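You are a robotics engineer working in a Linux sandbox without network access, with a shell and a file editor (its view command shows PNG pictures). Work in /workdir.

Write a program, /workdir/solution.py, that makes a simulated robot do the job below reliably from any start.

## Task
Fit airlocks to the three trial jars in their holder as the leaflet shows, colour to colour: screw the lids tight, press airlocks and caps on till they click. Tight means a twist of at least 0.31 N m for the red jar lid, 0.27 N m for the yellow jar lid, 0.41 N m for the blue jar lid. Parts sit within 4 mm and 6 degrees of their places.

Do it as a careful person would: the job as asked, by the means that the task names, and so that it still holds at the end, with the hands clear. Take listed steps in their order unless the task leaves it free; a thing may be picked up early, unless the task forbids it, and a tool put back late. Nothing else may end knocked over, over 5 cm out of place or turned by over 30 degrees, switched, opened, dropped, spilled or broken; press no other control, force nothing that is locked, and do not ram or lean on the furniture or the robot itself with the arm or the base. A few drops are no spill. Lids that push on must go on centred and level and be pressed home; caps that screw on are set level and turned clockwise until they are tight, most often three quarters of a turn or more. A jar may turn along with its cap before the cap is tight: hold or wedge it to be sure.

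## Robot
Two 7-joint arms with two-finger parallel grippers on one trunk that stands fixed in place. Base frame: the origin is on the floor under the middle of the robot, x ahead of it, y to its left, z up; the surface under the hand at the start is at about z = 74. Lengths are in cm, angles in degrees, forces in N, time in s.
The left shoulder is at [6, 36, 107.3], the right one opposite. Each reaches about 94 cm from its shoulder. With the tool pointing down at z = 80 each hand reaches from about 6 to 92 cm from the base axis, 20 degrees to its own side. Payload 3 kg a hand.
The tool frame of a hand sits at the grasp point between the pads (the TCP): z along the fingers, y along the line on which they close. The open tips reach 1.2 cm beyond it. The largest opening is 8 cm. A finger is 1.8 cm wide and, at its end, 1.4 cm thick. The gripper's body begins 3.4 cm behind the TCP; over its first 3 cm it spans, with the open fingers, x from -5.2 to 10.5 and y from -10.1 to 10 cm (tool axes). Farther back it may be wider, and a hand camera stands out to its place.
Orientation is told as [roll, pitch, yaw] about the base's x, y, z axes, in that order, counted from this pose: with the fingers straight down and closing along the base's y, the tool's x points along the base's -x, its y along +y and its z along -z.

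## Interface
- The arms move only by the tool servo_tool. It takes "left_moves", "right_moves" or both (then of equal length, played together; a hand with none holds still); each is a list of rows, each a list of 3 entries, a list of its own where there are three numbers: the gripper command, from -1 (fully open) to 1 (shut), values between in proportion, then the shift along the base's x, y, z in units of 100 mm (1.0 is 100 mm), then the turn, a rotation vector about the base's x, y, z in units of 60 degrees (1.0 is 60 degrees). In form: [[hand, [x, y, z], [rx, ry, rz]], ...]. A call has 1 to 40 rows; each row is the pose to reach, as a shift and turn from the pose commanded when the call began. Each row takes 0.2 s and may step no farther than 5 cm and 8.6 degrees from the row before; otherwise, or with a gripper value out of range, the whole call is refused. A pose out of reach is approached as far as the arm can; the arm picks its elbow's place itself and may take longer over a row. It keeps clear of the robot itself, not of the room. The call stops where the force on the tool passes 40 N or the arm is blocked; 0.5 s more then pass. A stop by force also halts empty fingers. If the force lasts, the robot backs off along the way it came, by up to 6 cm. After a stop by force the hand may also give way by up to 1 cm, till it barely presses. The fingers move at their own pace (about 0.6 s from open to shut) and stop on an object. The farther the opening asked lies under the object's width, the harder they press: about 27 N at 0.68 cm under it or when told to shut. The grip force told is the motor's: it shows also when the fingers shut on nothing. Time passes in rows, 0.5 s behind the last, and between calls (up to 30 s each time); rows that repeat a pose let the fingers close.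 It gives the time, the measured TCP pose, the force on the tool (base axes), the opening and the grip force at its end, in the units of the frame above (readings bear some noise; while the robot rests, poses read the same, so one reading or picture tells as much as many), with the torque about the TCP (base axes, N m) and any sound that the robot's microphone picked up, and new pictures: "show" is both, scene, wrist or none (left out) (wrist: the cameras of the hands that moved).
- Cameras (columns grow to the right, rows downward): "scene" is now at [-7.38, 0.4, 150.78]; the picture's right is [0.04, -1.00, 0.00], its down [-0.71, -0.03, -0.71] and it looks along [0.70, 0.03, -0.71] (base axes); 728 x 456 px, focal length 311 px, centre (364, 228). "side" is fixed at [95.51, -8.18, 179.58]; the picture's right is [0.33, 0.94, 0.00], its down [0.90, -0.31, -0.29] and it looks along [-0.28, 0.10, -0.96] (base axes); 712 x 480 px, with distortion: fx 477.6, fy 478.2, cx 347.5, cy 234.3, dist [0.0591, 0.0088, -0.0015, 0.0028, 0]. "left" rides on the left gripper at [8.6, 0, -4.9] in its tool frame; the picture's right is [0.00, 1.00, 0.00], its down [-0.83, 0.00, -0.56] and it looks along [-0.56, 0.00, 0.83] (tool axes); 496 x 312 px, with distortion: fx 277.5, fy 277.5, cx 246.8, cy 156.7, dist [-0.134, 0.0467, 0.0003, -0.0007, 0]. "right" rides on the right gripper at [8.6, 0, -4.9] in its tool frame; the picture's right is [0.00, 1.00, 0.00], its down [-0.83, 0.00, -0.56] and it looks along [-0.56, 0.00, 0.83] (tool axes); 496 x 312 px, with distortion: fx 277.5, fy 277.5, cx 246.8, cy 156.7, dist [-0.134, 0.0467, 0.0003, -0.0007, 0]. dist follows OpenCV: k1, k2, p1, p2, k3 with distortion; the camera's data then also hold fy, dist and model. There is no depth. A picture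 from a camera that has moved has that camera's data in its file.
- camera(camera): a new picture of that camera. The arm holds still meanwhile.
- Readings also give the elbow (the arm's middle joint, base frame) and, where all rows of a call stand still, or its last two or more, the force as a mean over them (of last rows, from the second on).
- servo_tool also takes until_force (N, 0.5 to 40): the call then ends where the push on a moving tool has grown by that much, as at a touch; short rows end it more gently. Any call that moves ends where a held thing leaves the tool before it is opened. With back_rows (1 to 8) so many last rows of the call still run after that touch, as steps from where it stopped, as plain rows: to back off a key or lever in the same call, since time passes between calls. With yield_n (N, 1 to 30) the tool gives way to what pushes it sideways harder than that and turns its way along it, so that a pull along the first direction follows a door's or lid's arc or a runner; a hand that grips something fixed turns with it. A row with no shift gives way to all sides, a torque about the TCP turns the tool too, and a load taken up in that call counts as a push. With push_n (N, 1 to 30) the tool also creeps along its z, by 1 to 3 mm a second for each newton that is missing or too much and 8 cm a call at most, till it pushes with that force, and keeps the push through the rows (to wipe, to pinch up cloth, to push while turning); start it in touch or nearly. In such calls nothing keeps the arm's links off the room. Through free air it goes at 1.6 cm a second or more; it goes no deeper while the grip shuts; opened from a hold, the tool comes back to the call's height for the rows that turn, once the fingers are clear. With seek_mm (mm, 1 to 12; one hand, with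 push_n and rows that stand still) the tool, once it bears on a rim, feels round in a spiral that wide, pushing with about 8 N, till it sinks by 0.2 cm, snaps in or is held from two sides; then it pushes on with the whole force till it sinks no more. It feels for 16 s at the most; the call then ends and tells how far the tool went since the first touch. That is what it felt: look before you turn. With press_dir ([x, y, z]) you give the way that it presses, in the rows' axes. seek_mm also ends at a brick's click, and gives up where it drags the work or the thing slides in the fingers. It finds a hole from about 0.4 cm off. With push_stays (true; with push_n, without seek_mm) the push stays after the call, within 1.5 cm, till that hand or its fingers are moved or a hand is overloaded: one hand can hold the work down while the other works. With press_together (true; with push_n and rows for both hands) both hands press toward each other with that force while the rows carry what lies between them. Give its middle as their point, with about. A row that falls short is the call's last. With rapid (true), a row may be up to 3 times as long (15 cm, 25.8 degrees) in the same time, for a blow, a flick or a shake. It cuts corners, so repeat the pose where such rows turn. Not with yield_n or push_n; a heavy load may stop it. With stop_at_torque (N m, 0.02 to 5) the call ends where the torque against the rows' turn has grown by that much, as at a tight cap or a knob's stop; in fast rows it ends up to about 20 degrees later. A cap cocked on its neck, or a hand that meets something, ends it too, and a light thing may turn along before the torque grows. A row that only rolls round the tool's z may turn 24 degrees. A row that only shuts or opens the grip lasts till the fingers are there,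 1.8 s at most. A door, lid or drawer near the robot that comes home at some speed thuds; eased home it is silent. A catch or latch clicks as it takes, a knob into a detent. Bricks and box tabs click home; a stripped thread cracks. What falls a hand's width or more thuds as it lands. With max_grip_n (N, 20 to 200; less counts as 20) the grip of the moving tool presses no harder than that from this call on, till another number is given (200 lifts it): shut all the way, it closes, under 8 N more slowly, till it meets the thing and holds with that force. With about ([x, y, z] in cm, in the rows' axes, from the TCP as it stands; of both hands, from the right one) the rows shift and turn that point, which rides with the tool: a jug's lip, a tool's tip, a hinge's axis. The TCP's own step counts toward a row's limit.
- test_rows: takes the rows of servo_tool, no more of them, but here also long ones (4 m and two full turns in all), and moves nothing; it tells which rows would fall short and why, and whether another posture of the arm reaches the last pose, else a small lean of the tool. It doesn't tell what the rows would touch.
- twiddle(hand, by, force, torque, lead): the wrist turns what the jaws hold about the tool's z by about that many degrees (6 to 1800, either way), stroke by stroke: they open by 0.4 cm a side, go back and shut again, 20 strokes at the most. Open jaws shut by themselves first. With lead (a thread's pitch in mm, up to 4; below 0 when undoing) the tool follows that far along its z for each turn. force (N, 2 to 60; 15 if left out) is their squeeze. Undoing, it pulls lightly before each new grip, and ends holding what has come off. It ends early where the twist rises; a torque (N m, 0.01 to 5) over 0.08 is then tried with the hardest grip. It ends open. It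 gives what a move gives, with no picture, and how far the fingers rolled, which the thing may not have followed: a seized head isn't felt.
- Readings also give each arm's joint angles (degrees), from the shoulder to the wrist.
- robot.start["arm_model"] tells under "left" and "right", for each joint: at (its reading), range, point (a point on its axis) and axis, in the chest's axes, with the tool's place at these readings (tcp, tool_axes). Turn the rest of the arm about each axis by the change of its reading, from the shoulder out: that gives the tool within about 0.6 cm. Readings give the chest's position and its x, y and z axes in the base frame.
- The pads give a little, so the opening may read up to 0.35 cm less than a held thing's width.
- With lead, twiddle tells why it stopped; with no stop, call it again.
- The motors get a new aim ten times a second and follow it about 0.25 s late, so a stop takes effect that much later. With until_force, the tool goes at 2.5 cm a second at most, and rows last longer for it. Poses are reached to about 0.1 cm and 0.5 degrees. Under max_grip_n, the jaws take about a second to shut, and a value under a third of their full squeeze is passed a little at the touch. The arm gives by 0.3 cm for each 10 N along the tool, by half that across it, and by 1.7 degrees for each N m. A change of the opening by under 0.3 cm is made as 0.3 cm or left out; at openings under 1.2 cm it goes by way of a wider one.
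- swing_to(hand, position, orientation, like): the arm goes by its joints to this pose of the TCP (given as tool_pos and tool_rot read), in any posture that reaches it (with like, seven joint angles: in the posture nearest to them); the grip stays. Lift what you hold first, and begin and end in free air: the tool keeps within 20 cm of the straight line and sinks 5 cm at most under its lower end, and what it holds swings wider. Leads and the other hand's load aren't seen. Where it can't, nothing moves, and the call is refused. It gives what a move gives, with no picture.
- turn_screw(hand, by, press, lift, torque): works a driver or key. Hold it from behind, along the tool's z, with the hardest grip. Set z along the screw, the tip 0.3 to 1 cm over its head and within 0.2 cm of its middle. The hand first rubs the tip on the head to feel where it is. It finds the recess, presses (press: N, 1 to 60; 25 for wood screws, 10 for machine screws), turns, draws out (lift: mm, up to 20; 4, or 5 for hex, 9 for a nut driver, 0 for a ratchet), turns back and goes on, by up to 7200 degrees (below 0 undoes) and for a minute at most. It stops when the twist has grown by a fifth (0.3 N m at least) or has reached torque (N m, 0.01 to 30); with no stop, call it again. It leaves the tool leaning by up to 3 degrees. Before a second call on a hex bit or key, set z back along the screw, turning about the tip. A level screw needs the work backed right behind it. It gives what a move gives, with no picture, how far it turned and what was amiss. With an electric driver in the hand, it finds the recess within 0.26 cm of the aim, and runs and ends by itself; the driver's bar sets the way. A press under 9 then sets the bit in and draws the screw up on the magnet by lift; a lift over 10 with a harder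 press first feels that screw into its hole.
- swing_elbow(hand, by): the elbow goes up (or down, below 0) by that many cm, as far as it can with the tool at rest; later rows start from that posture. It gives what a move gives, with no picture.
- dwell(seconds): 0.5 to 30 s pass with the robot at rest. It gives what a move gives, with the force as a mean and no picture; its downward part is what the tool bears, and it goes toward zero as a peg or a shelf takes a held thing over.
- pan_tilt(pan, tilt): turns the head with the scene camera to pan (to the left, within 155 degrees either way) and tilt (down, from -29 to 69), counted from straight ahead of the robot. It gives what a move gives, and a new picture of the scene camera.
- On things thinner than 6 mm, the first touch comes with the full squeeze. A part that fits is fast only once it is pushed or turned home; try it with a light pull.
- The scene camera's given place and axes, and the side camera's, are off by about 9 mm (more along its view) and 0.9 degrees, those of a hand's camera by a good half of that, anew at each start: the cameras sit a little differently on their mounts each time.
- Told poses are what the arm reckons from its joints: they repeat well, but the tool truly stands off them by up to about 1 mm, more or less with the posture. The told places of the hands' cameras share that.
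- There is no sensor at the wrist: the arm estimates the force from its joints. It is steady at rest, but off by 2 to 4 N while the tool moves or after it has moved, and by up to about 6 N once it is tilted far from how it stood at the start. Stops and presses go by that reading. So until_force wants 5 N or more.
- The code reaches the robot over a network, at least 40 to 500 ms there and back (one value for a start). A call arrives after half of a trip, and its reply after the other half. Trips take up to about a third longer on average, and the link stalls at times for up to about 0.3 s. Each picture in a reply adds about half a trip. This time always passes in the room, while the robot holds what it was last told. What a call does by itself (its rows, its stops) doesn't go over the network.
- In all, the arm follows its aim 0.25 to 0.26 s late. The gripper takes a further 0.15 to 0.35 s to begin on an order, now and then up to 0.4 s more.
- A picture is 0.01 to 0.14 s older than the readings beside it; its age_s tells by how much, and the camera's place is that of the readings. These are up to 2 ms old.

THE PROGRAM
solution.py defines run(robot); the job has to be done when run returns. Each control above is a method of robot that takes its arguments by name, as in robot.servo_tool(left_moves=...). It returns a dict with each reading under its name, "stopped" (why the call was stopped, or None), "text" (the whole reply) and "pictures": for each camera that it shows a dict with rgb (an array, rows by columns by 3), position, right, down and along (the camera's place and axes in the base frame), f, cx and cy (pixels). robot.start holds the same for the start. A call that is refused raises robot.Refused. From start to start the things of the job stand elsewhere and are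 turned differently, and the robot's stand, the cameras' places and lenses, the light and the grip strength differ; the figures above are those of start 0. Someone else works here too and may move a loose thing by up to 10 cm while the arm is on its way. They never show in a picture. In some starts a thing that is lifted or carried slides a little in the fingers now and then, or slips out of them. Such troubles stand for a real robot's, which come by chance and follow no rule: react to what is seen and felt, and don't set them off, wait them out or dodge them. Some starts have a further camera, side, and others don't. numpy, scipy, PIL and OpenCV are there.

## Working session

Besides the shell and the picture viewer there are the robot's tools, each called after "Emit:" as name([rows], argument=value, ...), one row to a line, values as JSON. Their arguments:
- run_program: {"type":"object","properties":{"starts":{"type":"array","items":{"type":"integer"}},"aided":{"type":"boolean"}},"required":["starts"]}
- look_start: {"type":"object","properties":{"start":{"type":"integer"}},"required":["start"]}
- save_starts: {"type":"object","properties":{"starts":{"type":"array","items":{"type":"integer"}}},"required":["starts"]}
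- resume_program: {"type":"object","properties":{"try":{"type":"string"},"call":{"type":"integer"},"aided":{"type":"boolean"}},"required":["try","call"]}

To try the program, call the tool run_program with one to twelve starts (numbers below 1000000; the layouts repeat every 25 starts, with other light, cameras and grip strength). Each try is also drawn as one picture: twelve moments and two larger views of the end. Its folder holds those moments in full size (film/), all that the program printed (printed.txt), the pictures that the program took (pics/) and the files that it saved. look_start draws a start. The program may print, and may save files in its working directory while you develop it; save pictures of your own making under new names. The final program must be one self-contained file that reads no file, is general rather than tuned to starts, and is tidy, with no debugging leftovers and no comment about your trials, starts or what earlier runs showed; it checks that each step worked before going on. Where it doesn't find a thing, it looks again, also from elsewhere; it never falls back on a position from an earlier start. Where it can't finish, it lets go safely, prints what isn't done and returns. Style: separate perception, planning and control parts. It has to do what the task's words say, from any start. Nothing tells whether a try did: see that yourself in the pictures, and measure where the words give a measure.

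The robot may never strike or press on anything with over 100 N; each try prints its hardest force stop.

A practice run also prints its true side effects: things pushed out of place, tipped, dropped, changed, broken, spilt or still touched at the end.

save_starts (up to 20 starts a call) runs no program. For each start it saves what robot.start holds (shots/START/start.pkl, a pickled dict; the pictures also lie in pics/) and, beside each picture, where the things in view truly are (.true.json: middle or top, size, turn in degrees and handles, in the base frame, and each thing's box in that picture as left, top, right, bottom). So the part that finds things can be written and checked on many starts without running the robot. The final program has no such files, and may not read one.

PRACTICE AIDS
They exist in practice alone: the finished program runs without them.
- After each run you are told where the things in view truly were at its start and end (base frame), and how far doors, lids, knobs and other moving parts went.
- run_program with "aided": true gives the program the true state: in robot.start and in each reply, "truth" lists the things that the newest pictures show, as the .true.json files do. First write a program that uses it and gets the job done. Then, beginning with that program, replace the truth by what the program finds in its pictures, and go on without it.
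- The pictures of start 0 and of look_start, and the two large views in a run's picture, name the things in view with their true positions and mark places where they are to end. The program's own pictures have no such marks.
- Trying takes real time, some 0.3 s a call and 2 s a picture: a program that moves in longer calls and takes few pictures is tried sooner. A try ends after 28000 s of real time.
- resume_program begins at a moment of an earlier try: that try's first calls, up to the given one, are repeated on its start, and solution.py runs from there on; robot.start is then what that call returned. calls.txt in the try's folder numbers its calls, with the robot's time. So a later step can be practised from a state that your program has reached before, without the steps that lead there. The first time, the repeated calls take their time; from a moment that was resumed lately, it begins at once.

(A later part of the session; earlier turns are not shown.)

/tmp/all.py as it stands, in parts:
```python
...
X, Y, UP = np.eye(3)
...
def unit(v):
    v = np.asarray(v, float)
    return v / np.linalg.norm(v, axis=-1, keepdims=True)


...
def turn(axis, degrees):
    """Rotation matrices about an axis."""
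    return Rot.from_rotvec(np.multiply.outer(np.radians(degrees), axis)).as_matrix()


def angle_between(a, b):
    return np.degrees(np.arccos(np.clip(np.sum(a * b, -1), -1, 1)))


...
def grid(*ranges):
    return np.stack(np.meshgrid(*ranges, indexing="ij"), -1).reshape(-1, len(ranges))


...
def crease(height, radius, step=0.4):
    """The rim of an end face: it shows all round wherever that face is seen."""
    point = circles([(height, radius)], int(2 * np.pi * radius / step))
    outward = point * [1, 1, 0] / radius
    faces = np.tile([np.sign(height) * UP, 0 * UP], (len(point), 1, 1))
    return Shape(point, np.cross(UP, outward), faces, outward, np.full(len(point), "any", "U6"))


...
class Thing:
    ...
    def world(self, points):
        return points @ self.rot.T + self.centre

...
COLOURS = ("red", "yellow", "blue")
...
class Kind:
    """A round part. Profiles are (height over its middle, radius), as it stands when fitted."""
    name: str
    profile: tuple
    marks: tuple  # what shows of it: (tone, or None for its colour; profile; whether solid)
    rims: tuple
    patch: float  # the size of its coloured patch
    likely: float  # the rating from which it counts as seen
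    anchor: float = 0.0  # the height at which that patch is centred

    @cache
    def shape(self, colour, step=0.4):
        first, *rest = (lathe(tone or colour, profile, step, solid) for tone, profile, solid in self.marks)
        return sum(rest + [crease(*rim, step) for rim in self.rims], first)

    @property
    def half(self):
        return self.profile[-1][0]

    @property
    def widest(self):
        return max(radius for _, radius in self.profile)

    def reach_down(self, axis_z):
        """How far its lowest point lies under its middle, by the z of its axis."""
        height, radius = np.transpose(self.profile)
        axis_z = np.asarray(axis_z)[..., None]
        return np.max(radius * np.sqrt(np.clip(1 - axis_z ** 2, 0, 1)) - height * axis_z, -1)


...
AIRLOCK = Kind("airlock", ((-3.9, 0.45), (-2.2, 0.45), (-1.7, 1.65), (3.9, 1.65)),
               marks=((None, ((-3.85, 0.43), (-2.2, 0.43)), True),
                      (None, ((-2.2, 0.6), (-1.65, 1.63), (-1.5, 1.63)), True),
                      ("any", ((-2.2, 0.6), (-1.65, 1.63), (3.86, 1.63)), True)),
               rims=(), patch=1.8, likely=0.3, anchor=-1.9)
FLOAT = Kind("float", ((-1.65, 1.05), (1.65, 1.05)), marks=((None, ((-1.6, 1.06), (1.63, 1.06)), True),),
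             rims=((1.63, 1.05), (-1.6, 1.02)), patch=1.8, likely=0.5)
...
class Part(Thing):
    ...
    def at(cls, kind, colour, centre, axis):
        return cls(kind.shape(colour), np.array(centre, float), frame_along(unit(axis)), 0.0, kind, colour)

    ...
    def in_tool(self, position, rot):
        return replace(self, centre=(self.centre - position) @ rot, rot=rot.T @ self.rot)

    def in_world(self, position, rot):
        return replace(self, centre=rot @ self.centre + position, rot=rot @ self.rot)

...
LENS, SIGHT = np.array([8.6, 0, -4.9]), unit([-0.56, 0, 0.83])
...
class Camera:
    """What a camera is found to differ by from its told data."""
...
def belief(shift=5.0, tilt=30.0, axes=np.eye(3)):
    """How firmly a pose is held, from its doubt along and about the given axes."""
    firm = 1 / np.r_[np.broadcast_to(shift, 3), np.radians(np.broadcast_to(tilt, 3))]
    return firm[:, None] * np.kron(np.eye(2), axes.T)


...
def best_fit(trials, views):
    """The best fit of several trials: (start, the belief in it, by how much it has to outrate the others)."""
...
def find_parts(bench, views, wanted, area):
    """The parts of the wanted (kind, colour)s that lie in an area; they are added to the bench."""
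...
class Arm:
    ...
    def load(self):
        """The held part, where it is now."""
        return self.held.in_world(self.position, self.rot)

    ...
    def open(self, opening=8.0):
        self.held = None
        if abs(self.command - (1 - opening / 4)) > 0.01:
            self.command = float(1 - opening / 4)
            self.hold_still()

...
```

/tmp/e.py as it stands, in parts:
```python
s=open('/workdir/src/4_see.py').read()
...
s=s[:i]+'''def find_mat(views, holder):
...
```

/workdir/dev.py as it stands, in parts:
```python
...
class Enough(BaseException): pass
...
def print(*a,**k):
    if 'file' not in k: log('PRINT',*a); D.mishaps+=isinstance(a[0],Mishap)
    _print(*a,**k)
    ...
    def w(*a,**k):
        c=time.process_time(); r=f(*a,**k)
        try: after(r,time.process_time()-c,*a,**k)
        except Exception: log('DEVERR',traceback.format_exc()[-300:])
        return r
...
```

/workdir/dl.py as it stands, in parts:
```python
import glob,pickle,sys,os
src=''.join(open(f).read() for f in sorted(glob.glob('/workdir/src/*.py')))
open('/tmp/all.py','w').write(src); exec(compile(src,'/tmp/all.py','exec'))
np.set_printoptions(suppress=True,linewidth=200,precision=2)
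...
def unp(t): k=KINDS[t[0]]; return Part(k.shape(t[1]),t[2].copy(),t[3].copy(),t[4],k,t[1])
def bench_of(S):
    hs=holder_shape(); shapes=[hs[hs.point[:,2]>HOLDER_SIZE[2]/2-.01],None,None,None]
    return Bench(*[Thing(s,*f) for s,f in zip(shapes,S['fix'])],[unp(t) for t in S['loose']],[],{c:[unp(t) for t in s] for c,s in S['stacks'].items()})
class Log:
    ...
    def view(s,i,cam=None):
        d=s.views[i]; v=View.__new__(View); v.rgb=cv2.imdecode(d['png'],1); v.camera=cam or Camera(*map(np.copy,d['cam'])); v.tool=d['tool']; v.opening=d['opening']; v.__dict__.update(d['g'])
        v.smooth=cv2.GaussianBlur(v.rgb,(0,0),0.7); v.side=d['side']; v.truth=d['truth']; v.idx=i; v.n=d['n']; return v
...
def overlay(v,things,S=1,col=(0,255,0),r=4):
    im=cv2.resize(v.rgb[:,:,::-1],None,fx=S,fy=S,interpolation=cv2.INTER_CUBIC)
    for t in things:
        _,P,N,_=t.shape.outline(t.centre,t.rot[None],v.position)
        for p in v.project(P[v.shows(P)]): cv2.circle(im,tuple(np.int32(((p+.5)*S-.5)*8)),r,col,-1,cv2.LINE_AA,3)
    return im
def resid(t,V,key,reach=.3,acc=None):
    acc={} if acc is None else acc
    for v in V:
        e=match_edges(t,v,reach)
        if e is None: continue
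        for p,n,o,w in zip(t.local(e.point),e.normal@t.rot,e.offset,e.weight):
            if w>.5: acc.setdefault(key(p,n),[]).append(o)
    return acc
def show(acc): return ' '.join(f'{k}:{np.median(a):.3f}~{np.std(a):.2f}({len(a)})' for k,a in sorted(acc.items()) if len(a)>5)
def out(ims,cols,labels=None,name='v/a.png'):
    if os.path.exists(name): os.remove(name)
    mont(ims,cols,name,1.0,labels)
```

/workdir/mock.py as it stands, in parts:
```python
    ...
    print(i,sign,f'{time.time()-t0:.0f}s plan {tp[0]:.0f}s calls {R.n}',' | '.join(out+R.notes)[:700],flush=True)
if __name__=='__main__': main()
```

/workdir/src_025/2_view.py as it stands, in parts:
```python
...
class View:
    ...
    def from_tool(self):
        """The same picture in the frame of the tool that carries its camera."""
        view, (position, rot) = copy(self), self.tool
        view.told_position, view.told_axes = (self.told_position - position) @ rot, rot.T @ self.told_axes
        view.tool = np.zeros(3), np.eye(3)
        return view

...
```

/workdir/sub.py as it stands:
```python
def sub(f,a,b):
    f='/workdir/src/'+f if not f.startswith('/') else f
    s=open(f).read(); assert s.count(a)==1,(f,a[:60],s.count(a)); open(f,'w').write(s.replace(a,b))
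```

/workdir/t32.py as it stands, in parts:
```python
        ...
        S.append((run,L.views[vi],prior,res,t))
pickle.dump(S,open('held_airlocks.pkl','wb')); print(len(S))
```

View /workdir/v/a.png

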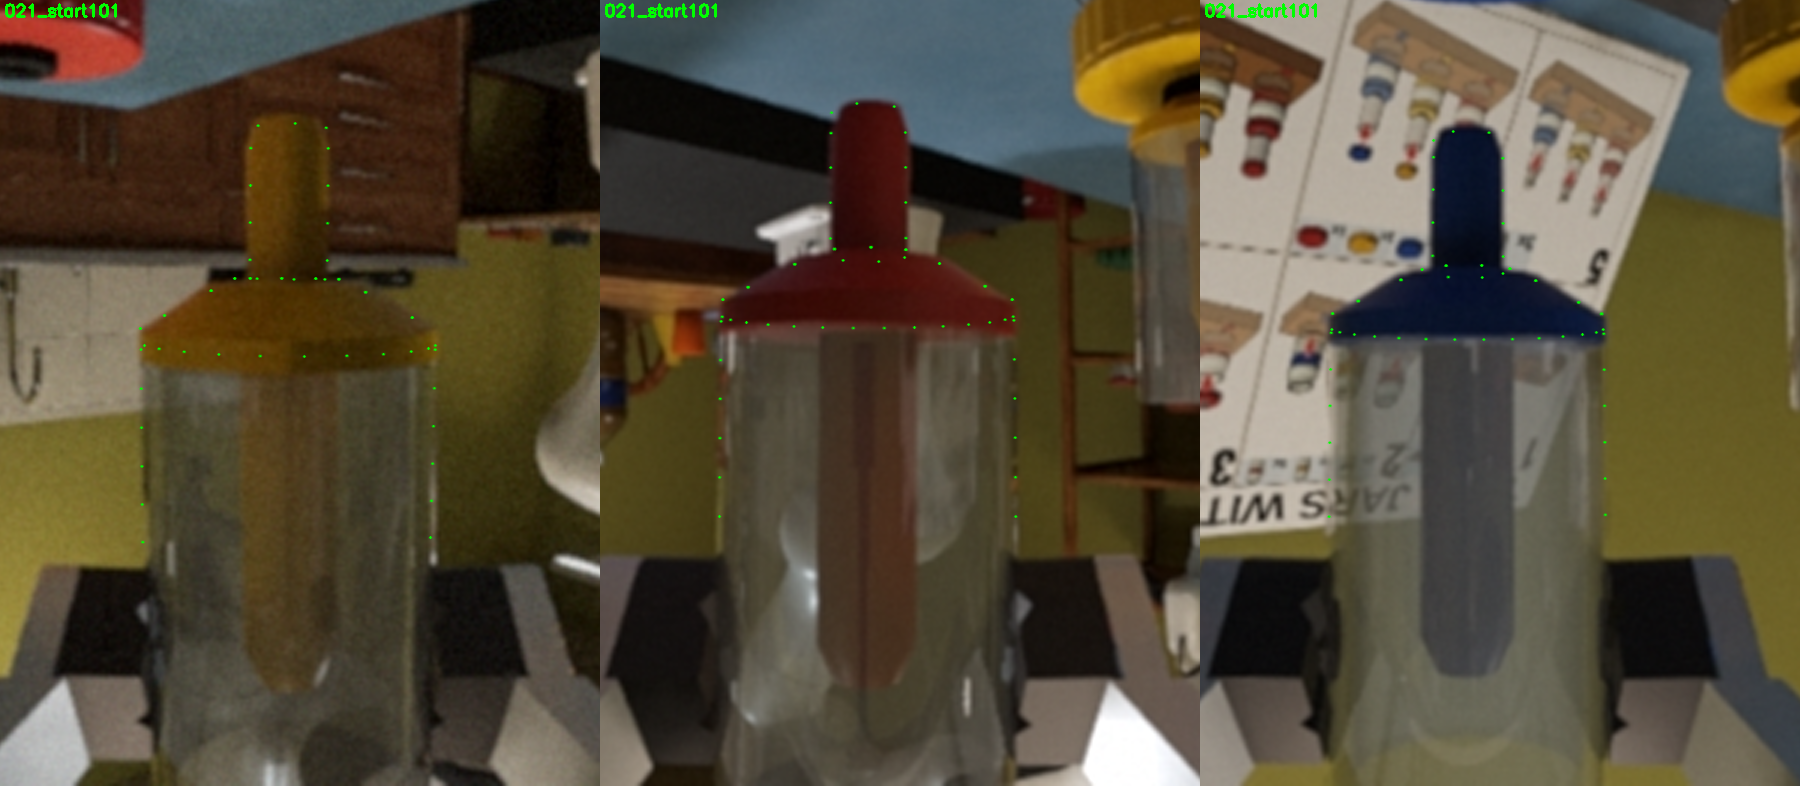

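```bash
cd /workdir && export OMP_NUM_THREADS=1 OPENBLAS_NUM_THREADS=1 && cat > t33.py <<'E'
from dl import *
S=pickle.load(open('held_airlocks.pkl','rb'))
class LL(Log):
    def __init__(s): s.views=[x[1] for x in S]
L=LL()
def kind(marks): return replace(AIRLOCK,marks=marks)
def dims(K,show_ims=False):
    acc={}; ims=[]; lab=[]; off=[]
    for i,(run,_,prior,res,t) in enumerate(S):
        v=L.view(i); held=unp(prior); w=held.in_world(*v.tool)
        e=abs(held.axis @ unit(held.centre - LENS))
        if t['tilt']>1 or angle_between(w.axis,UP)>1.5 or e>.7: continue
        p0=Part.at(K,held.colour,t['centre'],UP).in_tool(*v.tool); V=[v.from_tool()]
        p=best_fit([(p0,belief((0.1,0.1,0.1),0.3),0)],V); off.append(np.r_[(p.centre-p0.centre)@p.axis,(p.centre-p0.centre)@unit(np.cross(Y,p.axis)),p.rating])
        resid(p,V,lambda q,n:(round(q[2]*5)/5,round(float(np.hypot(*q[:2])),1),'s' if abs(n[2])<.5 else 'u' if n[2]>0 else 'd'),.25,acc)
        if len(off)%9==1: ims.append(overlay(V[0],[p],3,r=8)[150:936,520:980]); lab.append(run)
    print(show(acc).replace(') (',')\n('),'\n',np.median(off,0),np.std(off,0),len(off))
    out(ims[:4],4,lab[:4])
def swing(K):
    R=[]
    for i,(run,_,prior,res,t) in enumerate(S):
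        v=L.view(i); held=unp(prior); held=replace(held,kind=K,shape=K.shape(held.colour)); V=[v.from_tool()]
        near=best_fit([(held,belief((0.05,0.03,0.05),0.7),0)],V)
        tr=[(replace(held,centre=turn(Y,s)@held.centre,rot=turn(Y,s)@held.rot),belief((0.4,0.04,0.4),(0.7,8,0.7)),0) for s in (0,-14,14,-32,32)]
        b=best_fit(tr,V); w=near.in_world(*v.tool); bw=b.in_world(*v.tool)
        R.append((abs(held.axis @ unit(held.centre - LENS)),near.rating,angle_between(w.axis,UP),np.linalg.norm(w.centre-t["centre"]),b.rating,angle_between(bw.axis,UP),np.linalg.norm(bw.centre-t["centre"]),t['tilt']))
    R=np.array(R); good=(abs(R[:,2]-R[:,7])<2.5)&(R[:,3]<.35)
    for lo,hi in ((0,.35),(.35,.7),(.7,1)):
        k=good&(R[:,0]>=lo)&(R[:,0]<hi)
        print(lo,k.sum(),'near r',np.percentile(R[k,1],[5,50]),'gain',np.percentile(R[k,4]-R[k,1],[50,90,100]),'tilt err',np.percentile(abs(R[k,5]-R[k,7]),[50,90,100]))
    for i in np.nonzero(~good)[0]: print(S[i][0],R[i])
K1=kind(((None, ((-3.88, 0.3), (-3.55, 0.44), (-2.15, 0.44)), False),
         (None, ((-2.15, 0.62), (-1.66, 1.62), (-1.4, 1.62)), True),
         ("any", ((-1.4, 1.62), (3.86, 1.62)), False),
         ("any", ((-1.2, 0.52), (2.05, 0.52), (2.5, 0.32)), False)))
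if __name__=='__main__':
    dims(K1)
E
python3 t33.py; cat src/2_view.py
```

```text
(-3.8, 0.3, 'd'):0.071~0.06(243)
(-3.8, 0.3, 's'):0.027~0.04(14)
(-3.4, 0.4, 's'):0.002~0.03(214)
(-2.8, 0.4, 's'):-0.000~0.03(207)
(-2.4, 0.4, 's'):0.004~0.07(196)
(-2.2, 0.4, 's'):-0.126~0.09(7)
(-2.2, 0.4, 'u'):-0.002~0.15(52)
(-2.2, 0.6, 'd'):0.043~0.07(118)
(-2.0, 0.9, 'd'):0.095~0.07(134)
(-1.8, 1.4, 'd'):0.035~0.07(145)
(-1.6, 1.6, 'd'):-0.013~0.05(327)
(-1.6, 1.6, 's'):0.002~0.04(117)
(-1.4, 1.6, 'd'):-0.021~0.10(1066)
(-1.4, 1.6, 's'):0.004~0.06(221)
(-1.4, 1.6, 'u'):0.001~0.08(933)
(-1.2, 0.5, 'd'):0.139~0.11(276)
(-1.2, 0.5, 's'):-0.020~0.09(19)
(-1.2, 1.6, 's'):0.009~0.08(217)
(-1.0, 0.5, 's'):0.021~0.07(164)
(-0.8, 1.6, 's'):-0.001~0.08(212)
(-0.6, 0.5, 's'):0.022~0.07(190)
(-0.4, 1.6, 's'):0.001~0.08(201)
(-0.2, 0.5, 's'):0.023~0.06(206)
(0.0, 1.6, 's'):-0.011~0.09(193)
(0.2, 0.5, 's'):0.021~0.06(210)
(0.4, 1.6, 's'):-0.002~0.08(173)
(0.6, 0.5, 's'):0.025~0.06(214)
(0.8, 1.6, 's'):-0.021~0.08(71)
(1.0, 0.5, 's'):0.023~0.05(212)
(1.4, 0.5, 's'):0.024~0.06(206)
(1.8, 0.5, 's'):0.021~0.06(205)
(2.0, 0.5, 's'):0.003~0.06(31)
(2.2, 0.4, 's'):0.028~0.08(193)
(2.4, 0.3, 's'):-0.040~0.03(8)
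(2.4, 0.3, 'u'):0.003~0.05(111)
(2.6, 0.3, 's'):-0.039~0.10(6)
(2.6, 0.3, 'u'):0.002~0.05(88)
(3.8, 1.6, 'u'):0.013~0.01(6) 
 [ 0.05 -0.05  0.63] [0.07 0.04 0.08] 109
# ======================================================================== perception: pictures

@dataclass
class Camera:
    """What a camera is found to differ by from its told data."""
    offset: np.ndarray = field(default_factory=lambda: np.zeros(6))  # shift and turn (radians), own axes
    cast: np.ndarray = field(default_factory=lambda: np.zeros(2))


class View:
    """One picture, with the geometry and the colour tones of its pixels."""

    def __init__(self, picture, camera, tool=None, opening=0.0):
        self.rgb, self.camera, self.tool, self.opening = picture["rgb"], camera, tool, opening
        self.told_position = np.array(picture["position"], float)
        self.told_axes = orthonormal(np.array([picture["right"], picture["down"], picture["along"]]).T)
        self.focal = np.array([picture["f"], picture.get("fy", picture["f"])], float)
        self.middle = np.array([picture["cx"], picture["cy"]]) - 0.5
        self.dist = np.array(picture.get("dist", np.zeros(5)), float)
        self.smooth = cv2.GaussianBlur(self.rgb, (0, 0), 0.7)

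    @property
    def position(self):
        return self.told_position + self.told_axes @ self.camera.offset[:3]

    @property
    def axes(self):
        return self.told_axes @ Rot.from_rotvec(self.camera.offset[3:]).as_matrix()

    def from_tool(self):
        """The same picture in the frame of the tool that carries its camera."""
        view, (position, rot) = copy(self), self.tool
        view.told_position, view.told_axes = (self.told_position - position) @ rot, rot.T @ self.told_axes
        view.tool = np.zeros(3), np.eye(3)
        return view

    def depth(self, points):
        return (points - self.position) @ self.axes[:, 2]

    def project(self, points):
        local = (points - self.position) @ self.axes
        x, y = np.moveaxis(np.clip(local[..., :2] / np.maximum(local[..., 2:], 1e-3), -3, 3), -1, 0)
        k1, k2, p1, p2, k3 = self.dist
        r = x * x + y * y
        bend = 1 + r * (k1 + r * (k2 + r * k3))
        return self.middle + self.focal * np.stack([x * bend + 2 * p1 * x * y + p2 * (r + 2 * x * x),
                                                    y * bend + 2 * p2 * x * y + p1 * (r + 2 * y * y)], -1)

    def on_level(self, pixels, z):
        """Where the rays through the pixels meet a height."""
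        flat = ((np.array(pixels, float) - self.middle) / self.focal).reshape(-1, 1, 2)
        flat = cv2.undistortPointsIter(flat, np.eye(3), self.dist, None, None, (3, 20, 1e-8)).reshape(-1, 2)
        rays = np.column_stack([flat, np.ones(len(flat))]) @ self.axes.T
        return self.position + rays * ((z - self.position[2]) / np.minimum(rays[:, 2], -1e-3))[:, None]

    def shows(self, points):
        return self.sample(self.clear, self.project(points)) > 0.5

    def mask(self, hulls):
        """The pixels that the convex hulls of some point sets cover."""
        image = np.zeros(self.rgb.shape[:2], np.uint8)
        for points in hulls:
            if self.depth(points).min() > 0.5:
                cv2.fillConvexPoly(image, cv2.convexHull(np.int32(self.project(points) + 0.5)), 255)
        return image

    def without(self, hulls):
        """The same picture with the pixels of some things left out."""
        view = copy(self)
        view.tones, view.clear = self.tones, self.clear & ~self.mask(hulls)
        return view

    @cached_property
    def clear(self):
        """The pixels that the hand's own fingers leave free."""
        boxes = finger_boxes(self.opening) if self.tool else ()
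        image = 255 - self.mask(corners(*box) @ self.tool[1].T + self.tool[0] for box in boxes)
        image[[0, -1]] = image[:, [0, -1]] = 0
        return cv2.erode(image, np.ones((5, 5), np.uint8))

    @staticmethod
    def sample(image, pixels):
        """Values of a byte image at any array of pixels, from 0 to 1."""
        flat = np.float32(pixels).reshape(-1, 2)
        rows = np.resize(flat, (len(flat) // 1000 + 1, min(len(flat), 1000), 2)) if len(flat) else np.zeros((1, 1, 2), "f")
        values = cv2.remap(image, rows, None, cv2.INTER_LINEAR).reshape(-1, *image.shape[2:])[:len(flat)]
        return values.reshape(*pixels.shape[:-1], *image.shape[2:]) / np.float32(255)

    def chroma(self):
        """Log red over green, log blue over green, and log brightness."""
        red, green, blue = cv2.split(np.log(cv2.GaussianBlur(np.float32(self.rgb), (0, 0), 1.0) + 4))
        return red - green - self.camera.cast[0], blue - green - self.camera.cast[1], (red + green + blue) / 3

    @cached_property
    def tones(self):
        """How much each pixel looks like each tone."""
        u, v, light = self.chroma()
        grey = ramp(np.hypot(u, v + 0.04), 0.3, 0.14)
        light = light - np.log(np.clip(np.percentile(self.smooth[::4, ::4, 1], 70), 80, 140))
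        tones = {
            "red": ramp(u - np.abs(v), 0.1, 0.6),
            "yellow": ramp(-v - 2.2 * np.abs(u), 0.12, 0.55) * ramp(u - 0.15 * v, 0.17, 0.24),
            "blue": ramp(v - 0.6 * np.abs(u), 0.06, 0.22),
            "wood": ramp(u, 0.1, 0.2) * ramp(-v - u, -0.05, 0.1) * ramp(-v - 2.2 * u, 0.45, 0.2),
            "warm": ramp(u - v, 0.2, 0.32),
            "white": grey * ramp(light, -0.7, 0.4),
            "mat": grey * ramp(light, 0.0, -0.3),
            "black": ramp(light, -0.4, -1.3) * ramp(np.hypot(u, v), 0.9, 0.5),
        }
        return {name: np.uint8(255 * value) for name, value in tones.items()}
```

View /workdir/v/a.png

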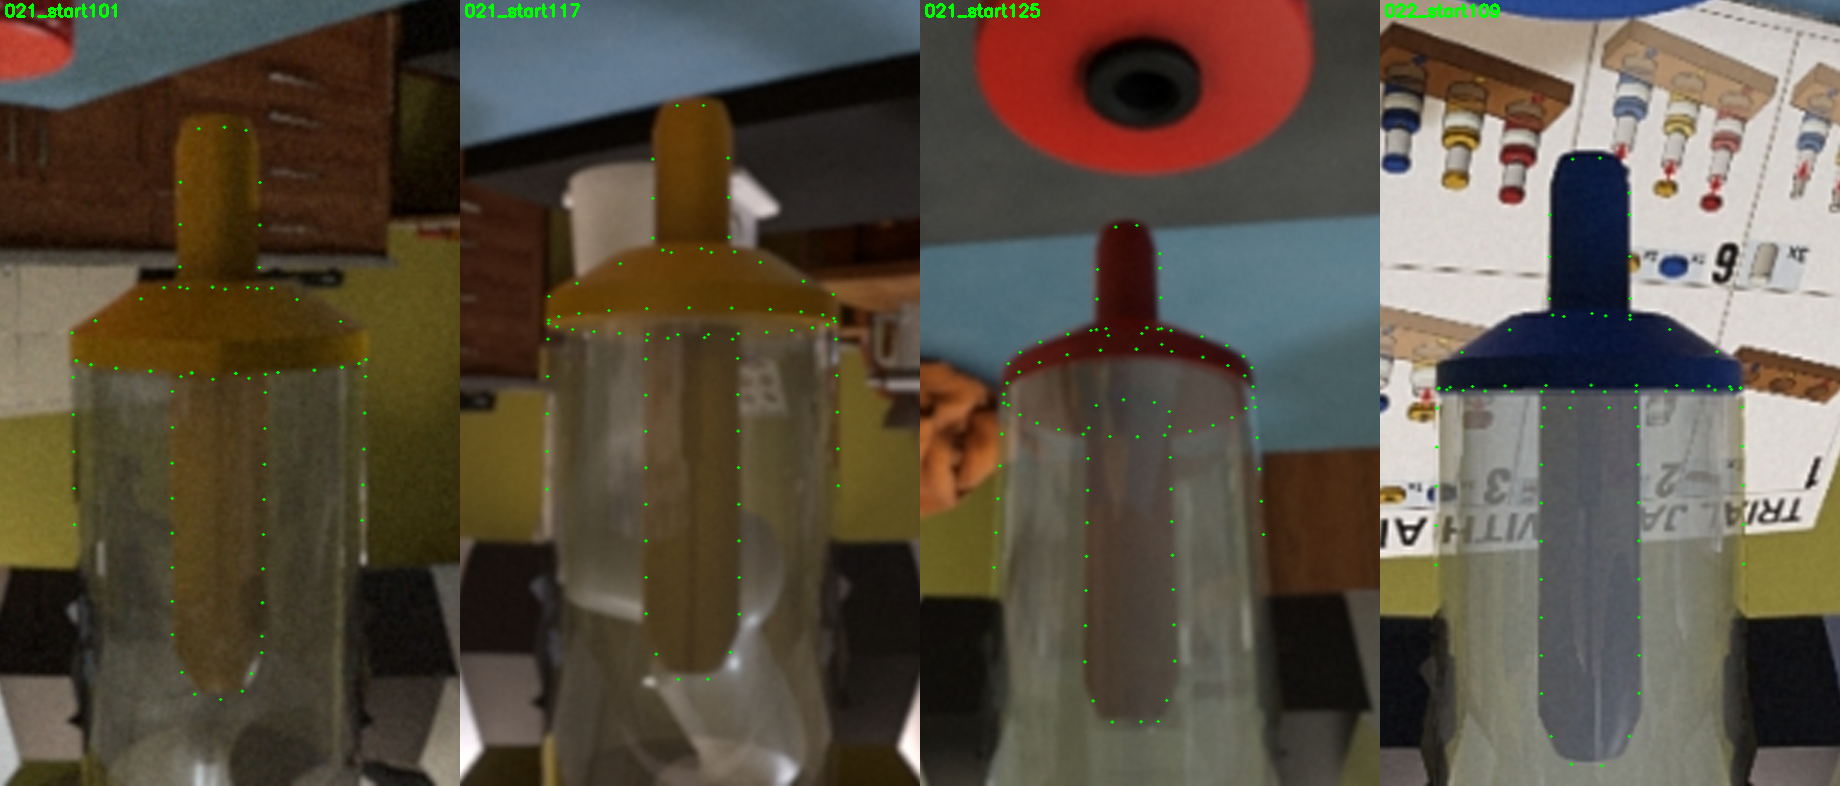

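```bash
cd /workdir && export OMP_NUM_THREADS=1 OPENBLAS_NUM_THREADS=1 && cat > t34.py <<'E'
from t33 import *
class K2(Kind):
    @cache
    def shape(s,colour,step=.4):
        sh=Kind.shape(s,colour,step); return sh[~np.isin(sh.point[:,2],(-2.141,-1.361,-1.201))]
def kind(marks): return K2(**{**vars(AIRLOCK),'marks':marks})
K=kind(((None, ((-3.9, 0.31), (-3.6, 0.44), (-2.141, 0.44)), True),
         (None, ((-2.14, 0.8), (-1.6, 1.62), (-1.36, 1.62)), True),
         ("any", ((-1.361, 1.62), (3.88, 1.62)), True),
         ("any", ((-1.201, 0.54), (2.1, 0.54), (2.55, 0.32)), True)))
if __name__=='__main__':
    dims(K); swing(K); swing(AIRLOCK)
E
python3 t34.py
```

```text
(-4.0, 0.3, 'd'):0.019~0.03(145)
(-4.0, 0.3, 's'):-0.004~0.04(6)
(-3.8, 0.3, 'd'):0.011~0.03(107)
(-3.8, 0.3, 's'):-0.000~0.01(6)
(-3.6, 0.4, 's'):-0.002~0.03(29)
(-3.4, 0.4, 's'):-0.001~0.03(213)
(-2.8, 0.4, 's'):-0.000~0.02(212)
(-2.4, 0.4, 's'):0.006~0.05(199)
(-2.2, 0.8, 'd'):-0.015~0.05(231)
(-2.0, 1.0, 'd'):0.007~0.05(171)
(-1.8, 1.4, 'd'):0.001~0.04(182)
(-1.6, 1.6, 'd'):0.001~0.03(200)
(-1.6, 1.6, 's'):0.014~0.02(115)
(-1.4, 1.6, 's'):0.008~0.06(78)
(-1.4, 1.6, 'u'):0.007~0.09(925)
(-1.2, 1.6, 's'):0.006~0.08(218)
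(-1.0, 0.5, 's'):0.004~0.07(166)
(-0.8, 1.6, 's'):-0.004~0.08(213)
(-0.6, 0.5, 's'):0.003~0.05(182)
(-0.4, 1.6, 's'):-0.004~0.08(201)
(-0.2, 0.5, 's'):0.004~0.05(206)
(0.0, 1.6, 's'):0.000~0.09(194)
(0.2, 0.5, 's'):0.002~0.06(210)
(0.4, 1.6, 's'):-0.002~0.08(174)
(0.6, 0.5, 's'):0.007~0.05(211)
(0.8, 1.6, 's'):-0.034~0.09(67)
(1.0, 0.5, 's'):0.005~0.04(212)
(1.4, 0.5, 's'):0.008~0.05(207)
(1.8, 0.5, 's'):0.006~0.06(205)
(2.0, 0.5, 's'):-0.000~0.05(14)
(2.2, 0.5, 's'):-0.012~0.07(18)
(2.4, 0.4, 's'):0.021~0.07(193)
(2.6, 0.3, 's'):-0.025~0.06(12)
(2.6, 0.3, 'u'):-0.011~0.04(199) 
 [ 0.02 -0.03  0.7 ] [0.07 0.05 0.09] 109
0 115 near r [0.59 0.71] gain [0.03 0.07 0.13] tilt err [1.42 3.57 6.62]
0.35 35 near r [0.53 0.61] gain [0.03 0.07 0.09] tilt err [ 0.93  2.59 10.39]
0.7 15 near r [0.3  0.57] gain [0.04 0.12 0.2 ] tilt err [ 0.61  8.88 24.83]
021_start114 [ 0.85  0.39 87.6   0.7   0.77 85.61  0.52 83.  ]
021_start114 [0.64 0.49 1.   0.2  0.59 3.19 0.14 4.  ]
021_start120 [ 0.22  0.49  0.36  0.58  0.74 14.44  0.07 13.  ]
021_start125 [ 0.11  0.19 90.    3.17  0.41 85.74  3.29 90.  ]
021_start133 [ 0.03  0.17 89.94  2.96  0.31 91.73  1.9  90.  ]
021_start133 [ 0.03  0.74 94.04  0.12  0.78 93.67  0.24 90.  ]
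022_start116 [0.84 0.2  0.28 0.87 0.65 3.61 0.11 4.  ]
022_start118 [0.11 0.75 0.2  0.23 0.76 1.24 0.09 4.  ]
022_start150 [ 0.18  0.34 89.63  0.55  0.41 84.8   1.06 77.  ]
023_start175 [0.29 0.55 0.25 0.22 0.76 9.51 0.12 8.  ]
025_start144 [ 0.18  0.41 89.68  0.51  0.53 86.95  0.17 82.  ]
025_start145 [ 0.23  0.43  0.32  0.65  0.72 18.88  0.07 16.  ]
0 115 near r [0.54 0.64] gain [0.04 0.13 0.17] tilt err [ 2.92  7.71 17.2 ]
0.35 35 near r [0.46 0.57] gain [0.05 0.13 0.17] tilt err [ 3.28  5.76 22.17]
0.7 14 near r [0.33 0.65] gain [0.04 0.2  0.45] tilt err [ 2.53  7.4  12.08]
021_start114 [ 0.85  0.32 87.71  0.69  0.74 83.46  0.62 83.  ]
021_start114 [0.64 0.62 0.96 0.21 0.66 0.76 0.13 4.  ]
021_start120 [ 0.22  0.48  0.32  0.59  0.71 16.74  0.09 13.  ]
021_start125 [ 0.11  0.28 89.96  3.17  0.32 93.57  3.74 90.  ]
021_start133 [ 0.03  0.15 90.07  2.91  0.28 95.5   3.63 90.  ]
021_start133 [ 0.03  0.74 94.03  0.11  0.77 93.72  0.18 90.  ]
022_start116 [0.84 0.12 0.27 0.87 0.66 2.   0.05 4.  ]
022_start116 [0.79 0.66 0.29 0.06 0.67 0.1  0.05 3.  ]
022_start118 [0.11 0.69 0.28 0.24 0.72 0.93 0.14 4.  ]
022_start150 [ 0.18  0.35 89.93  0.54  0.41 89.83  0.45 77.  ]
023_start175 [ 0.29  0.6   0.06  0.17  0.76 12.93  0.07  8.  ]
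025_start144 [ 0.18  0.44 89.68  0.5   0.43 84.93  0.16 82.  ]
025_start145 [ 0.23  0.43  0.65  0.66  0.65 19.03  0.43 16.  ]
```

```bash
cd /workdir && cat t20.py; cat sub.py; ls t*.py | tr '\n' ' '; cat t28.py | head -30
```

```text
from dl import *
# replay rest/held fits with the present code
import time
rows={'rest':[],'held':[]}
for d in sorted(glob.glob(f'runs/{sys.argv[1]}_*')):
    L=Log(d[5:]); prev=None
    for tag,a,b,i in L.recs:
        first=prev=='rest'; prev=tag
        if tag=='fitted' or (tag=='held' and not first): continue
        v=L.view(i); p=unp(a); old=unp(b); t0=time.time()
        if tag=='rest':
            B=bench_of([S for S in L.states if S['n']<=v.n][-1] if any(S['n']<=v.n for S in L.states) else L.states[0]); B.loose=[q for q in B.loose if not(q.kind is p.kind and np.linalg.norm(q.centre-p.centre)<2)]
            w=unconfused(B,p,v); sh=w.shows(p.hull()).mean(); new=see_resting(p,w) if sh>=.35 else p
        else: new=see_held(p,v).in_world(*v.tool); old=old.in_world(*v.tool); sh=1
        t=tru(v,new)
        if not t: continue
        e=[(np.linalg.norm(q.centre-t['centre']),abs(min(angle_between(q.axis,UP),180-angle_between(q.axis,UP))-min(t['tilt'],180-t['tilt']))) for q in(old,new)]
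        rows[tag].append((*e[0],*e[1],time.time()-t0))
        if e[1][0]>.3 or e[1][1]>3 or (tag=='rest' and (not new.seen or sh<.5)): print(d[-3:],tag,i,p,f'sh{sh:.2f} old r{old.rating:.2f} {e[0][0]:.2f} {e[0][1]:.0f} new r{new.rating:.2f} {e[1][0]:.2f} {e[1][1]:.0f}')
for k,r in rows.items(): print(k,len(r),np.percentile(r,[50,75,90],axis=0))
def sub(f,a,b):
    f='/workdir/src/'+f if not f.startswith('/') else f
    s=open(f).read(); assert s.count(a)==1,(f,a[:60],s.count(a)); open(f,'w').write(s.replace(a,b))
t1.py t10.py t11.py t12.py t13.py t14.py t15.py t16.py t17.py t18.py t19.py t2.py t20.py t21.py t22.py t23.py t24.py t25.py t26.py t27.py t28.py t29.py t3.py t30.py t31.py t32.py t33.py t34.py t4.py t5.py t6.py t7.py t8.py t9.py taps.py tr.py from dl import *
import time
for d in sorted(glob.glob('runs/0[12][9012]_*')):
    if len(sys.argv)>1 and not any(a in d for a in sys.argv[1:]): continue
    try: L=Log(d[5:]); B=bench_of(L.states[0])
    except Exception as e: continue
    if 'cam' not in L.views[0] or len(L.views)<18: continue
    C={s:Camera(*map(np.copy,c)) for s,c in L.states[0]['cams'].items()}
    V=[L.view(i,C[L.views[i]['side']]) for i in range(18)]; [v.tones for v in V]; t0=time.time(); m=find_mat(V,B.holder)
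    print(d[5:],round(m.rating,2),B.holder.local(m.centre),round(bearing(m.rot[:,0]),1),f'{time.time()-t0:.1f}s',flush=True)
    if len(sys.argv)>1:
        steps=np.arange(-60,60,.5); dark=vote(V,"mat",B.holder.world(grid(steps,steps,[-1.8])))[0].reshape(240,240)[::-1,::-1]
        out([cv2.resize(cv2.cvtColor(np.uint8(255*dark),8),(496,312))]+[overlay(V[i],[m]) for i in (7,8,17)]+[cv2.cvtColor(V[i].tones['mat'],8) for i in (7,8)],3)
```

```bash
cd /workdir && export OMP_NUM_THREADS=1 OPENBLAS_NUM_THREADS=1 && sed -i "s#glob.glob('/workdir/src/\*.py')#glob.glob('/workdir/'+os.environ.get('SRC','src')+'/*.py')#; s#'/tmp/all.py'#'/tmp/all_'+os.environ.get('SRC','src')+'.py'#g" dl.py && python3 - <<'E'
from sub import sub
sub('1_kit.py','''    anchor: float = 0.0  # the height at which that patch is centred
''','''    anchor: float = 0.0  # the height at which that patch is centred
    hidden: tuple = ()  # the heights at which marks end inside others
''')
sub('1_kit.py','''        return sum(rest + [crease(*rim, step) for rim in self.rims], first)
''','''        shape = sum(rest + [crease(*rim, step) for rim in self.rims], first)
        return shape[~np.isin(shape.point[:, 2], self.hidden)]
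''')
sub('1_kit.py','''               marks=((None, ((-3.85, 0.43), (-2.2, 0.43)), True),
                      (None, ((-2.2, 0.6), (-1.65, 1.63), (-1.5, 1.63)), True),
                      ("any", ((-2.2, 0.6), (-1.65, 1.63), (3.86, 1.63)), True)),
               rims=(), patch=1.8, likely=0.3, anchor=-1.9)''','''               marks=((None, ((-3.9, 0.31), (-3.6, 0.44), (-2.13, 0.44)), True),
                      (None, ((-2.12, 0.8), (-1.58, 1.62), (-1.35, 1.62)), True),
                      ("any", ((-1.34, 1.62), (3.88, 1.62)), True),
                      ("any", ((-1.34, 0.54), (2.12, 0.54), (2.56, 0.33)), True)),
               rims=(), patch=1.8, likely=0.3, anchor=-1.9, hidden=(-2.13, -1.34))''')
E
cat > t35.py <<'E'
from dl import *
import time
R=[]
for d in sorted(glob.glob('runs/02[1235]_*')):
    try: L=Log(d[5:]); B=bench_of(L.states[0])
    except Exception as e: continue
    C={s:Camera(*map(np.copy,c)) for s,c in L.states[0]['cams'].items()}
    V=[L.view(i,C[L.views[i]['side']]) for i in range(18)]
    T={}
    for v in V:
        for t in v.truth or []: T[t['name']]=t
    B.loose=[p for p in B.loose if p.kind not in (AIRLOCK,FLOAT)]
    area=B.holder.world(grid(np.arange(-34,38,0.6),np.arange(-66,66,0.6),[0]))[:,:2]
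    F=find_parts(B,V,[(AIRLOCK,c) for c in COLOURS],area); s=''
    for c in COLOURS:
        p=next((p for p in F if p.colour==c),None); t=T.get(c+' airlock')
        s+=f' | {c[0]} '+(f'r{p.rating:.2f} e{np.linalg.norm(p.centre-t["centre"]):.2f} t{angle_between(p.axis,UP):3.0f}/{t["tilt"]:3.0f}' if p and t else 'NONE                 ' if t else 'no truth')
    print(d[5:8]+d[14:],s,flush=True)
E
(SRC=src_025 python3 t35.py > /tmp/old.txt & python3 t35.py > /tmp/new.txt; wait); paste -d' ' /tmp/old.txt <(cut -c7- /tmp/new.txt)
```

```text
021101  | r r0.63 e0.08 t 90/ 90 | y r0.55 e0.18 t 90/ 90 | b r0.55 e0.08 t 80/ 80   | r r0.65 e0.07 t 90/ 90 | y r0.55 e0.17 t 90/ 90 | b r0.57 e0.05 t 81/ 80
021106  | r r0.66 e0.19 t 92/ 90 | y r0.59 e0.12 t 90/ 90 | b r0.64 e0.07 t 90/ 90   | r r0.70 e0.13 t 90/ 90 | y r0.60 e0.13 t 90/ 90 | b r0.68 e0.10 t 90/ 90
021114  | r r0.64 e0.08 t 90/ 90 | y r0.58 e0.06 t 90/ 90 | b r0.64 e0.11 t 90/ 90   | r r0.67 e0.05 t 90/ 90 | y r0.59 e0.07 t 90/ 90 | b r0.70 e0.06 t 90/ 90
021115  | r r0.57 e0.15 t 90/ 90 | y r0.47 e0.10 t  0/  0 | b r0.57 e0.20 t 90/ 90   | r r0.63 e0.19 t 90/ 90 | y r0.54 e0.10 t  0/  0 | b r0.62 e0.21 t 90/ 90
021117  | r r0.59 e0.08 t 90/ 90 | y r0.62 e0.08 t 90/ 90 | b r0.51 e0.10 t 90/ 90   | r r0.58 e0.14 t 90/ 90 | y r0.61 e0.08 t 90/ 90 | b r0.50 e0.17 t 90/ 90
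021119  | r r0.60 e0.23 t 90/ 90 | y r0.73 e0.06 t 90/ 90 | b r0.61 e0.09 t 81/ 81   | r r0.60 e0.10 t 91/ 90 | y r0.74 e0.07 t 90/ 90 | b r0.66 e0.08 t 81/ 81
021120  | r r0.54 e0.05 t 40/ 41 | y r0.48 e0.25 t 92/ 90 | b r0.62 e0.06 t 90/ 90   | r r0.43 e0.31 t 52/ 41 | y r0.53 e0.16 t 90/ 90 | b r0.69 e0.07 t 90/ 90
021125  | r r0.48 e0.07 t  0/  0 | y r0.52 e0.11 t 90/ 90 | b r0.46 e0.11 t 61/ 61   | r r0.54 e0.07 t  0/  0 | y r0.55 e0.16 t 92/ 90 | b r0.49 e0.05 t 61/ 61
021128  | r r0.59 e0.19 t 90/ 90 | y r0.74 e0.21 t 90/ 90 | b r0.59 e0.21 t 90/ 90   | r r0.67 e0.15 t 90/ 90 | y r0.79 e0.16 t 90/ 90 | b r0.70 e0.06 t 90/ 90
021133  | r r0.58 e0.10 t 90/ 90 | y r0.68 e0.08 t 90/ 90 | b r0.61 e0.06 t 90/ 90   | r r0.64 e0.11 t 90/ 90 | y r0.70 e0.07 t 90/ 90 | b r0.64 e0.06 t 90/ 90
022109  | r r0.53 e0.08 t  0/  0 | y r0.75 e0.11 t 90/ 90 | b r0.65 e0.13 t 90/ 90   | r r0.60 e0.08 t  0/  0 | y r0.74 e0.10 t 90/ 90 | b r0.69 e0.08 t 90/ 90
022113  | r r0.53 e0.08 t  0/  0 | y r0.79 e0.06 t 90/ 90 | b r0.61 e0.09 t 90/ 90   | r r0.60 e0.03 t  0/  0 | y r0.77 e0.07 t 90/ 90 | b r0.66 e0.06 t 90/ 90
022116  | r r0.51 e0.03 t  0/  0 | y r0.49 e0.09 t  0/  0 | b r0.55 e0.08 t 90/ 90   | r r0.57 e0.06 t  0/  0 | y r0.48 e0.08 t  0/  0 | b r0.57 e0.05 t 90/ 90
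022118  | r r0.64 e0.06 t 90/ 90 | y r0.71 e0.09 t 90/ 91 | b r0.62 e0.16 t 90/ 90   | r r0.68 e0.09 t 90/ 90 | y r0.74 e0.06 t 90/ 91 | b r0.61 e0.13 t 90/ 90
022121  | r r0.52 e0.09 t  0/  0 | y r0.47 e0.08 t  0/  0 | b r0.65 e0.18 t 90/ 90   | r r0.59 e0.09 t  0/  0 | y r0.51 e0.10 t  0/  0 | b r0.70 e0.09 t 90/ 90
022122  | r r0.64 e0.18 t 63/ 59 | y r0.51 e0.06 t  0/  0 | b r0.69 e0.12 t 90/ 90   | r r0.69 e0.10 t 61/ 59 | y r0.57 e0.03 t  0/  0 | b r0.76 e0.08 t 90/ 90
022123  | r r0.49 e0.01 t  0/  0 | y r0.48 e0.02 t  0/  0 | b r0.66 e0.11 t 90/ 90   | r r0.56 e0.01 t  0/  0 | y r0.51 e0.04 t  0/  0 | b r0.73 e0.07 t 90/ 90
022124  | r r0.66 e0.16 t 90/ 90 | y r0.71 e0.08 t 90/ 90 | b r0.65 e0.08 t 90/ 90   | r r0.72 e0.20 t 90/ 90 | y r0.78 e0.12 t 90/ 90 | b r0.70 e0.09 t 90/ 90
022140  | r r0.57 e0.10 t 90/ 90 | y r0.49 e0.02 t  0/  0 | b r0.57 e0.10 t 90/ 90   | r r0.59 e0.12 t 92/ 90 | y r0.52 e0.01 t  0/  0 | b r0.60 e0.11 t 90/ 90
022150  | r r0.54 e0.08 t  0/  0 | y r0.58 e0.07 t 90/ 90 | b r0.40 e0.24 t 61/ 61   | r r0.58 e0.04 t  0/  0 | y r0.51 e0.17 t 90/ 90 | b r0.45 e0.30 t 62/ 61
023126  | r r0.65 e0.06 t 90/ 90 | y r0.59 e0.09 t 90/ 90 | b r0.57 e0.03 t 82/ 80   | r r0.69 e0.07 t 90/ 90 | y r0.58 e0.11 t 90/ 90 | b r0.62 e0.05 t 81/ 80
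023127  | r r0.72 e0.05 t 90/ 90 | y r0.59 e0.17 t 90/ 90 | b r0.69 e0.07 t107/105   | r r0.75 e0.08 t 90/ 90 | y r0.61 e0.08 t 91/ 90 | b r0.71 e0.04 t106/105
023130  | r r0.59 e0.07 t 90/ 90 | y r0.61 e0.14 t 90/ 90 | b r0.59 e0.08 t 90/ 90   | r r0.65 e0.12 t 90/ 90 | y r0.62 e0.17 t 90/ 90 | b r0.63 e0.07 t 90/ 90
023132  | r r0.53 e0.02 t  0/  0 | y r0.57 e0.16 t 90/ 90 | b r0.67 e0.17 t 90/ 90   | r r0.58 e0.04 t  0/  0 | y r0.61 e0.13 t 90/ 90 | b r0.74 e0.08 t 90/ 90
023135  | r r0.65 e0.05 t 90/ 90 | y r0.49 e0.08 t  0/  0 | b r0.55 e0.10 t 82/ 83   | r r0.67 e0.09 t 90/ 90 | y r0.49 e0.07 t  0/  0 | b r0.59 e0.12 t 82/ 83
023137  | r r0.52 e0.07 t  0/  0 | y r0.49 e0.11 t  0/  0 | b r0.61 e0.12 t  0/  0   | r r0.57 e0.09 t  0/  0 | y r0.51 e0.10 t  0/  0 | b r0.62 e0.11 t  0/  0
023141  | r r0.53 e0.12 t  0/  0 | y r0.49 e0.06 t  0/  0 | b r0.53 e0.12 t 90/ 90   | r r0.59 e0.07 t  0/  0 | y r0.52 e0.06 t  0/  0 | b r0.61 e0.14 t 90/ 90
023149  | r r0.70 e0.06 t 90/ 90 | y r0.70 e0.11 t 90/ 90 | b r0.69 e0.10 t 90/ 90   | r r0.74 e0.06 t 90/ 90 | y r0.77 e0.08 t 90/ 90 | b r0.74 e0.08 t 90/ 90
023165  | r r0.56 e0.05 t 90/ 90 | y r0.46 e0.01 t  0/  0 | b r0.52 e0.16 t 90/ 90   | r r0.62 e0.10 t 90/ 90 | y r0.51 e0.03 t  0/  0 | b r0.57 e0.21 t 90/ 90
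023175  | r r0.52 e0.12 t  0/  0 | y r0.60 e0.22 t 90/ 90 | b r0.48 e0.11 t 61/ 61   | r r0.59 e0.12 t  0/  0 | y r0.64 e0.16 t 90/ 90 | b r0.51 e0.16 t 61/ 61
025129  | r r0.56 e0.09 t  0/  0 | y r0.71 e0.09 t 90/ 90 | b r0.62 e0.14 t 90/ 90   | r r0.61 e0.08 t  0/  0 | y r0.75 e0.10 t 90/ 90 | b r0.62 e0.13 t 90/ 90
025131  | r r0.68 e0.13 t 90/ 90 | y r0.58 e0.15 t 90/ 90 | b r0.58 e0.19 t 90/ 90   | r r0.70 e0.07 t 90/ 90 | y r0.58 e0.09 t 90/ 90 | b r0.60 e0.10 t 90/ 90
025134  | r r0.53 e0.23 t  0/  0 | y r0.74 e0.17 t 90/ 90 | b r0.64 e0.20 t 90/ 90   | r r0.59 e0.17 t  0/  0 | y r0.75 e0.15 t 90/ 90 | b r0.73 e0.11 t 90/ 90
025138  | r r0.53 e0.13 t  0/  0 | y r0.74 e0.09 t 90/ 90 | b r0.61 e0.05 t 90/ 90   | r r0.59 e0.11 t  0/  0 | y r0.72 e0.06 t 90/ 90 | b r0.66 e0.07 t 90/ 90
025139  | r r0.62 e0.19 t 90/ 90 | y r0.59 e0.17 t 90/ 90 | b r0.58 e0.14 t 90/ 90   | r r0.66 e0.16 t 90/ 90 | y r0.62 e0.13 t 90/ 90 | b r0.62 e0.09 t 90/ 90
025142  | r r0.63 e0.10 t 90/ 90 | y r0.64 e0.08 t 90/ 90 | b r0.54 e0.06 t 90/ 90   | r r0.65 e0.06 t 90/ 90 | y r0.65 e0.09 t 90/ 90 | b r0.58 e0.13 t 92/ 90
025144  | r r0.62 e0.28 t 91/ 90 | y r0.73 e0.09 t 90/ 90 | b r0.56 e0.33 t 90/ 81   | r r0.68 e0.13 t 90/ 90 | y r0.75 e0.11 t 90/ 90 | b r0.60 e0.07 t 83/ 81
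025145  | r r0.55 e0.07 t 41/ 41 | y r0.53 e0.10 t 90/ 90 | b r0.63 e0.09 t 90/ 90   | r r0.56 e0.10 t 40/ 41 | y r0.56 e0.11 t 90/ 90 | b r0.71 e0.10 t 90/ 90
025153  | r r0.55 e0.16 t 90/ 90 | y r0.73 e0.14 t 90/ 90 | b r0.61 e0.20 t 90/ 90   | r r0.60 e0.12 t 91/ 90 | y r0.77 e0.14 t 90/ 90 | b r0.63 e0.13 t 90/ 90
025158  | r r0.52 e0.10 t 90/ 90 | y r0.64 e0.14 t 90/ 90 | b r0.61 e0.08 t 90/ 90   | r r0.58 e0.07 t 90/ 90 | y r0.65 e0.13 t 90/ 90 | b r0.63 e0.09 t 90/ 90
```

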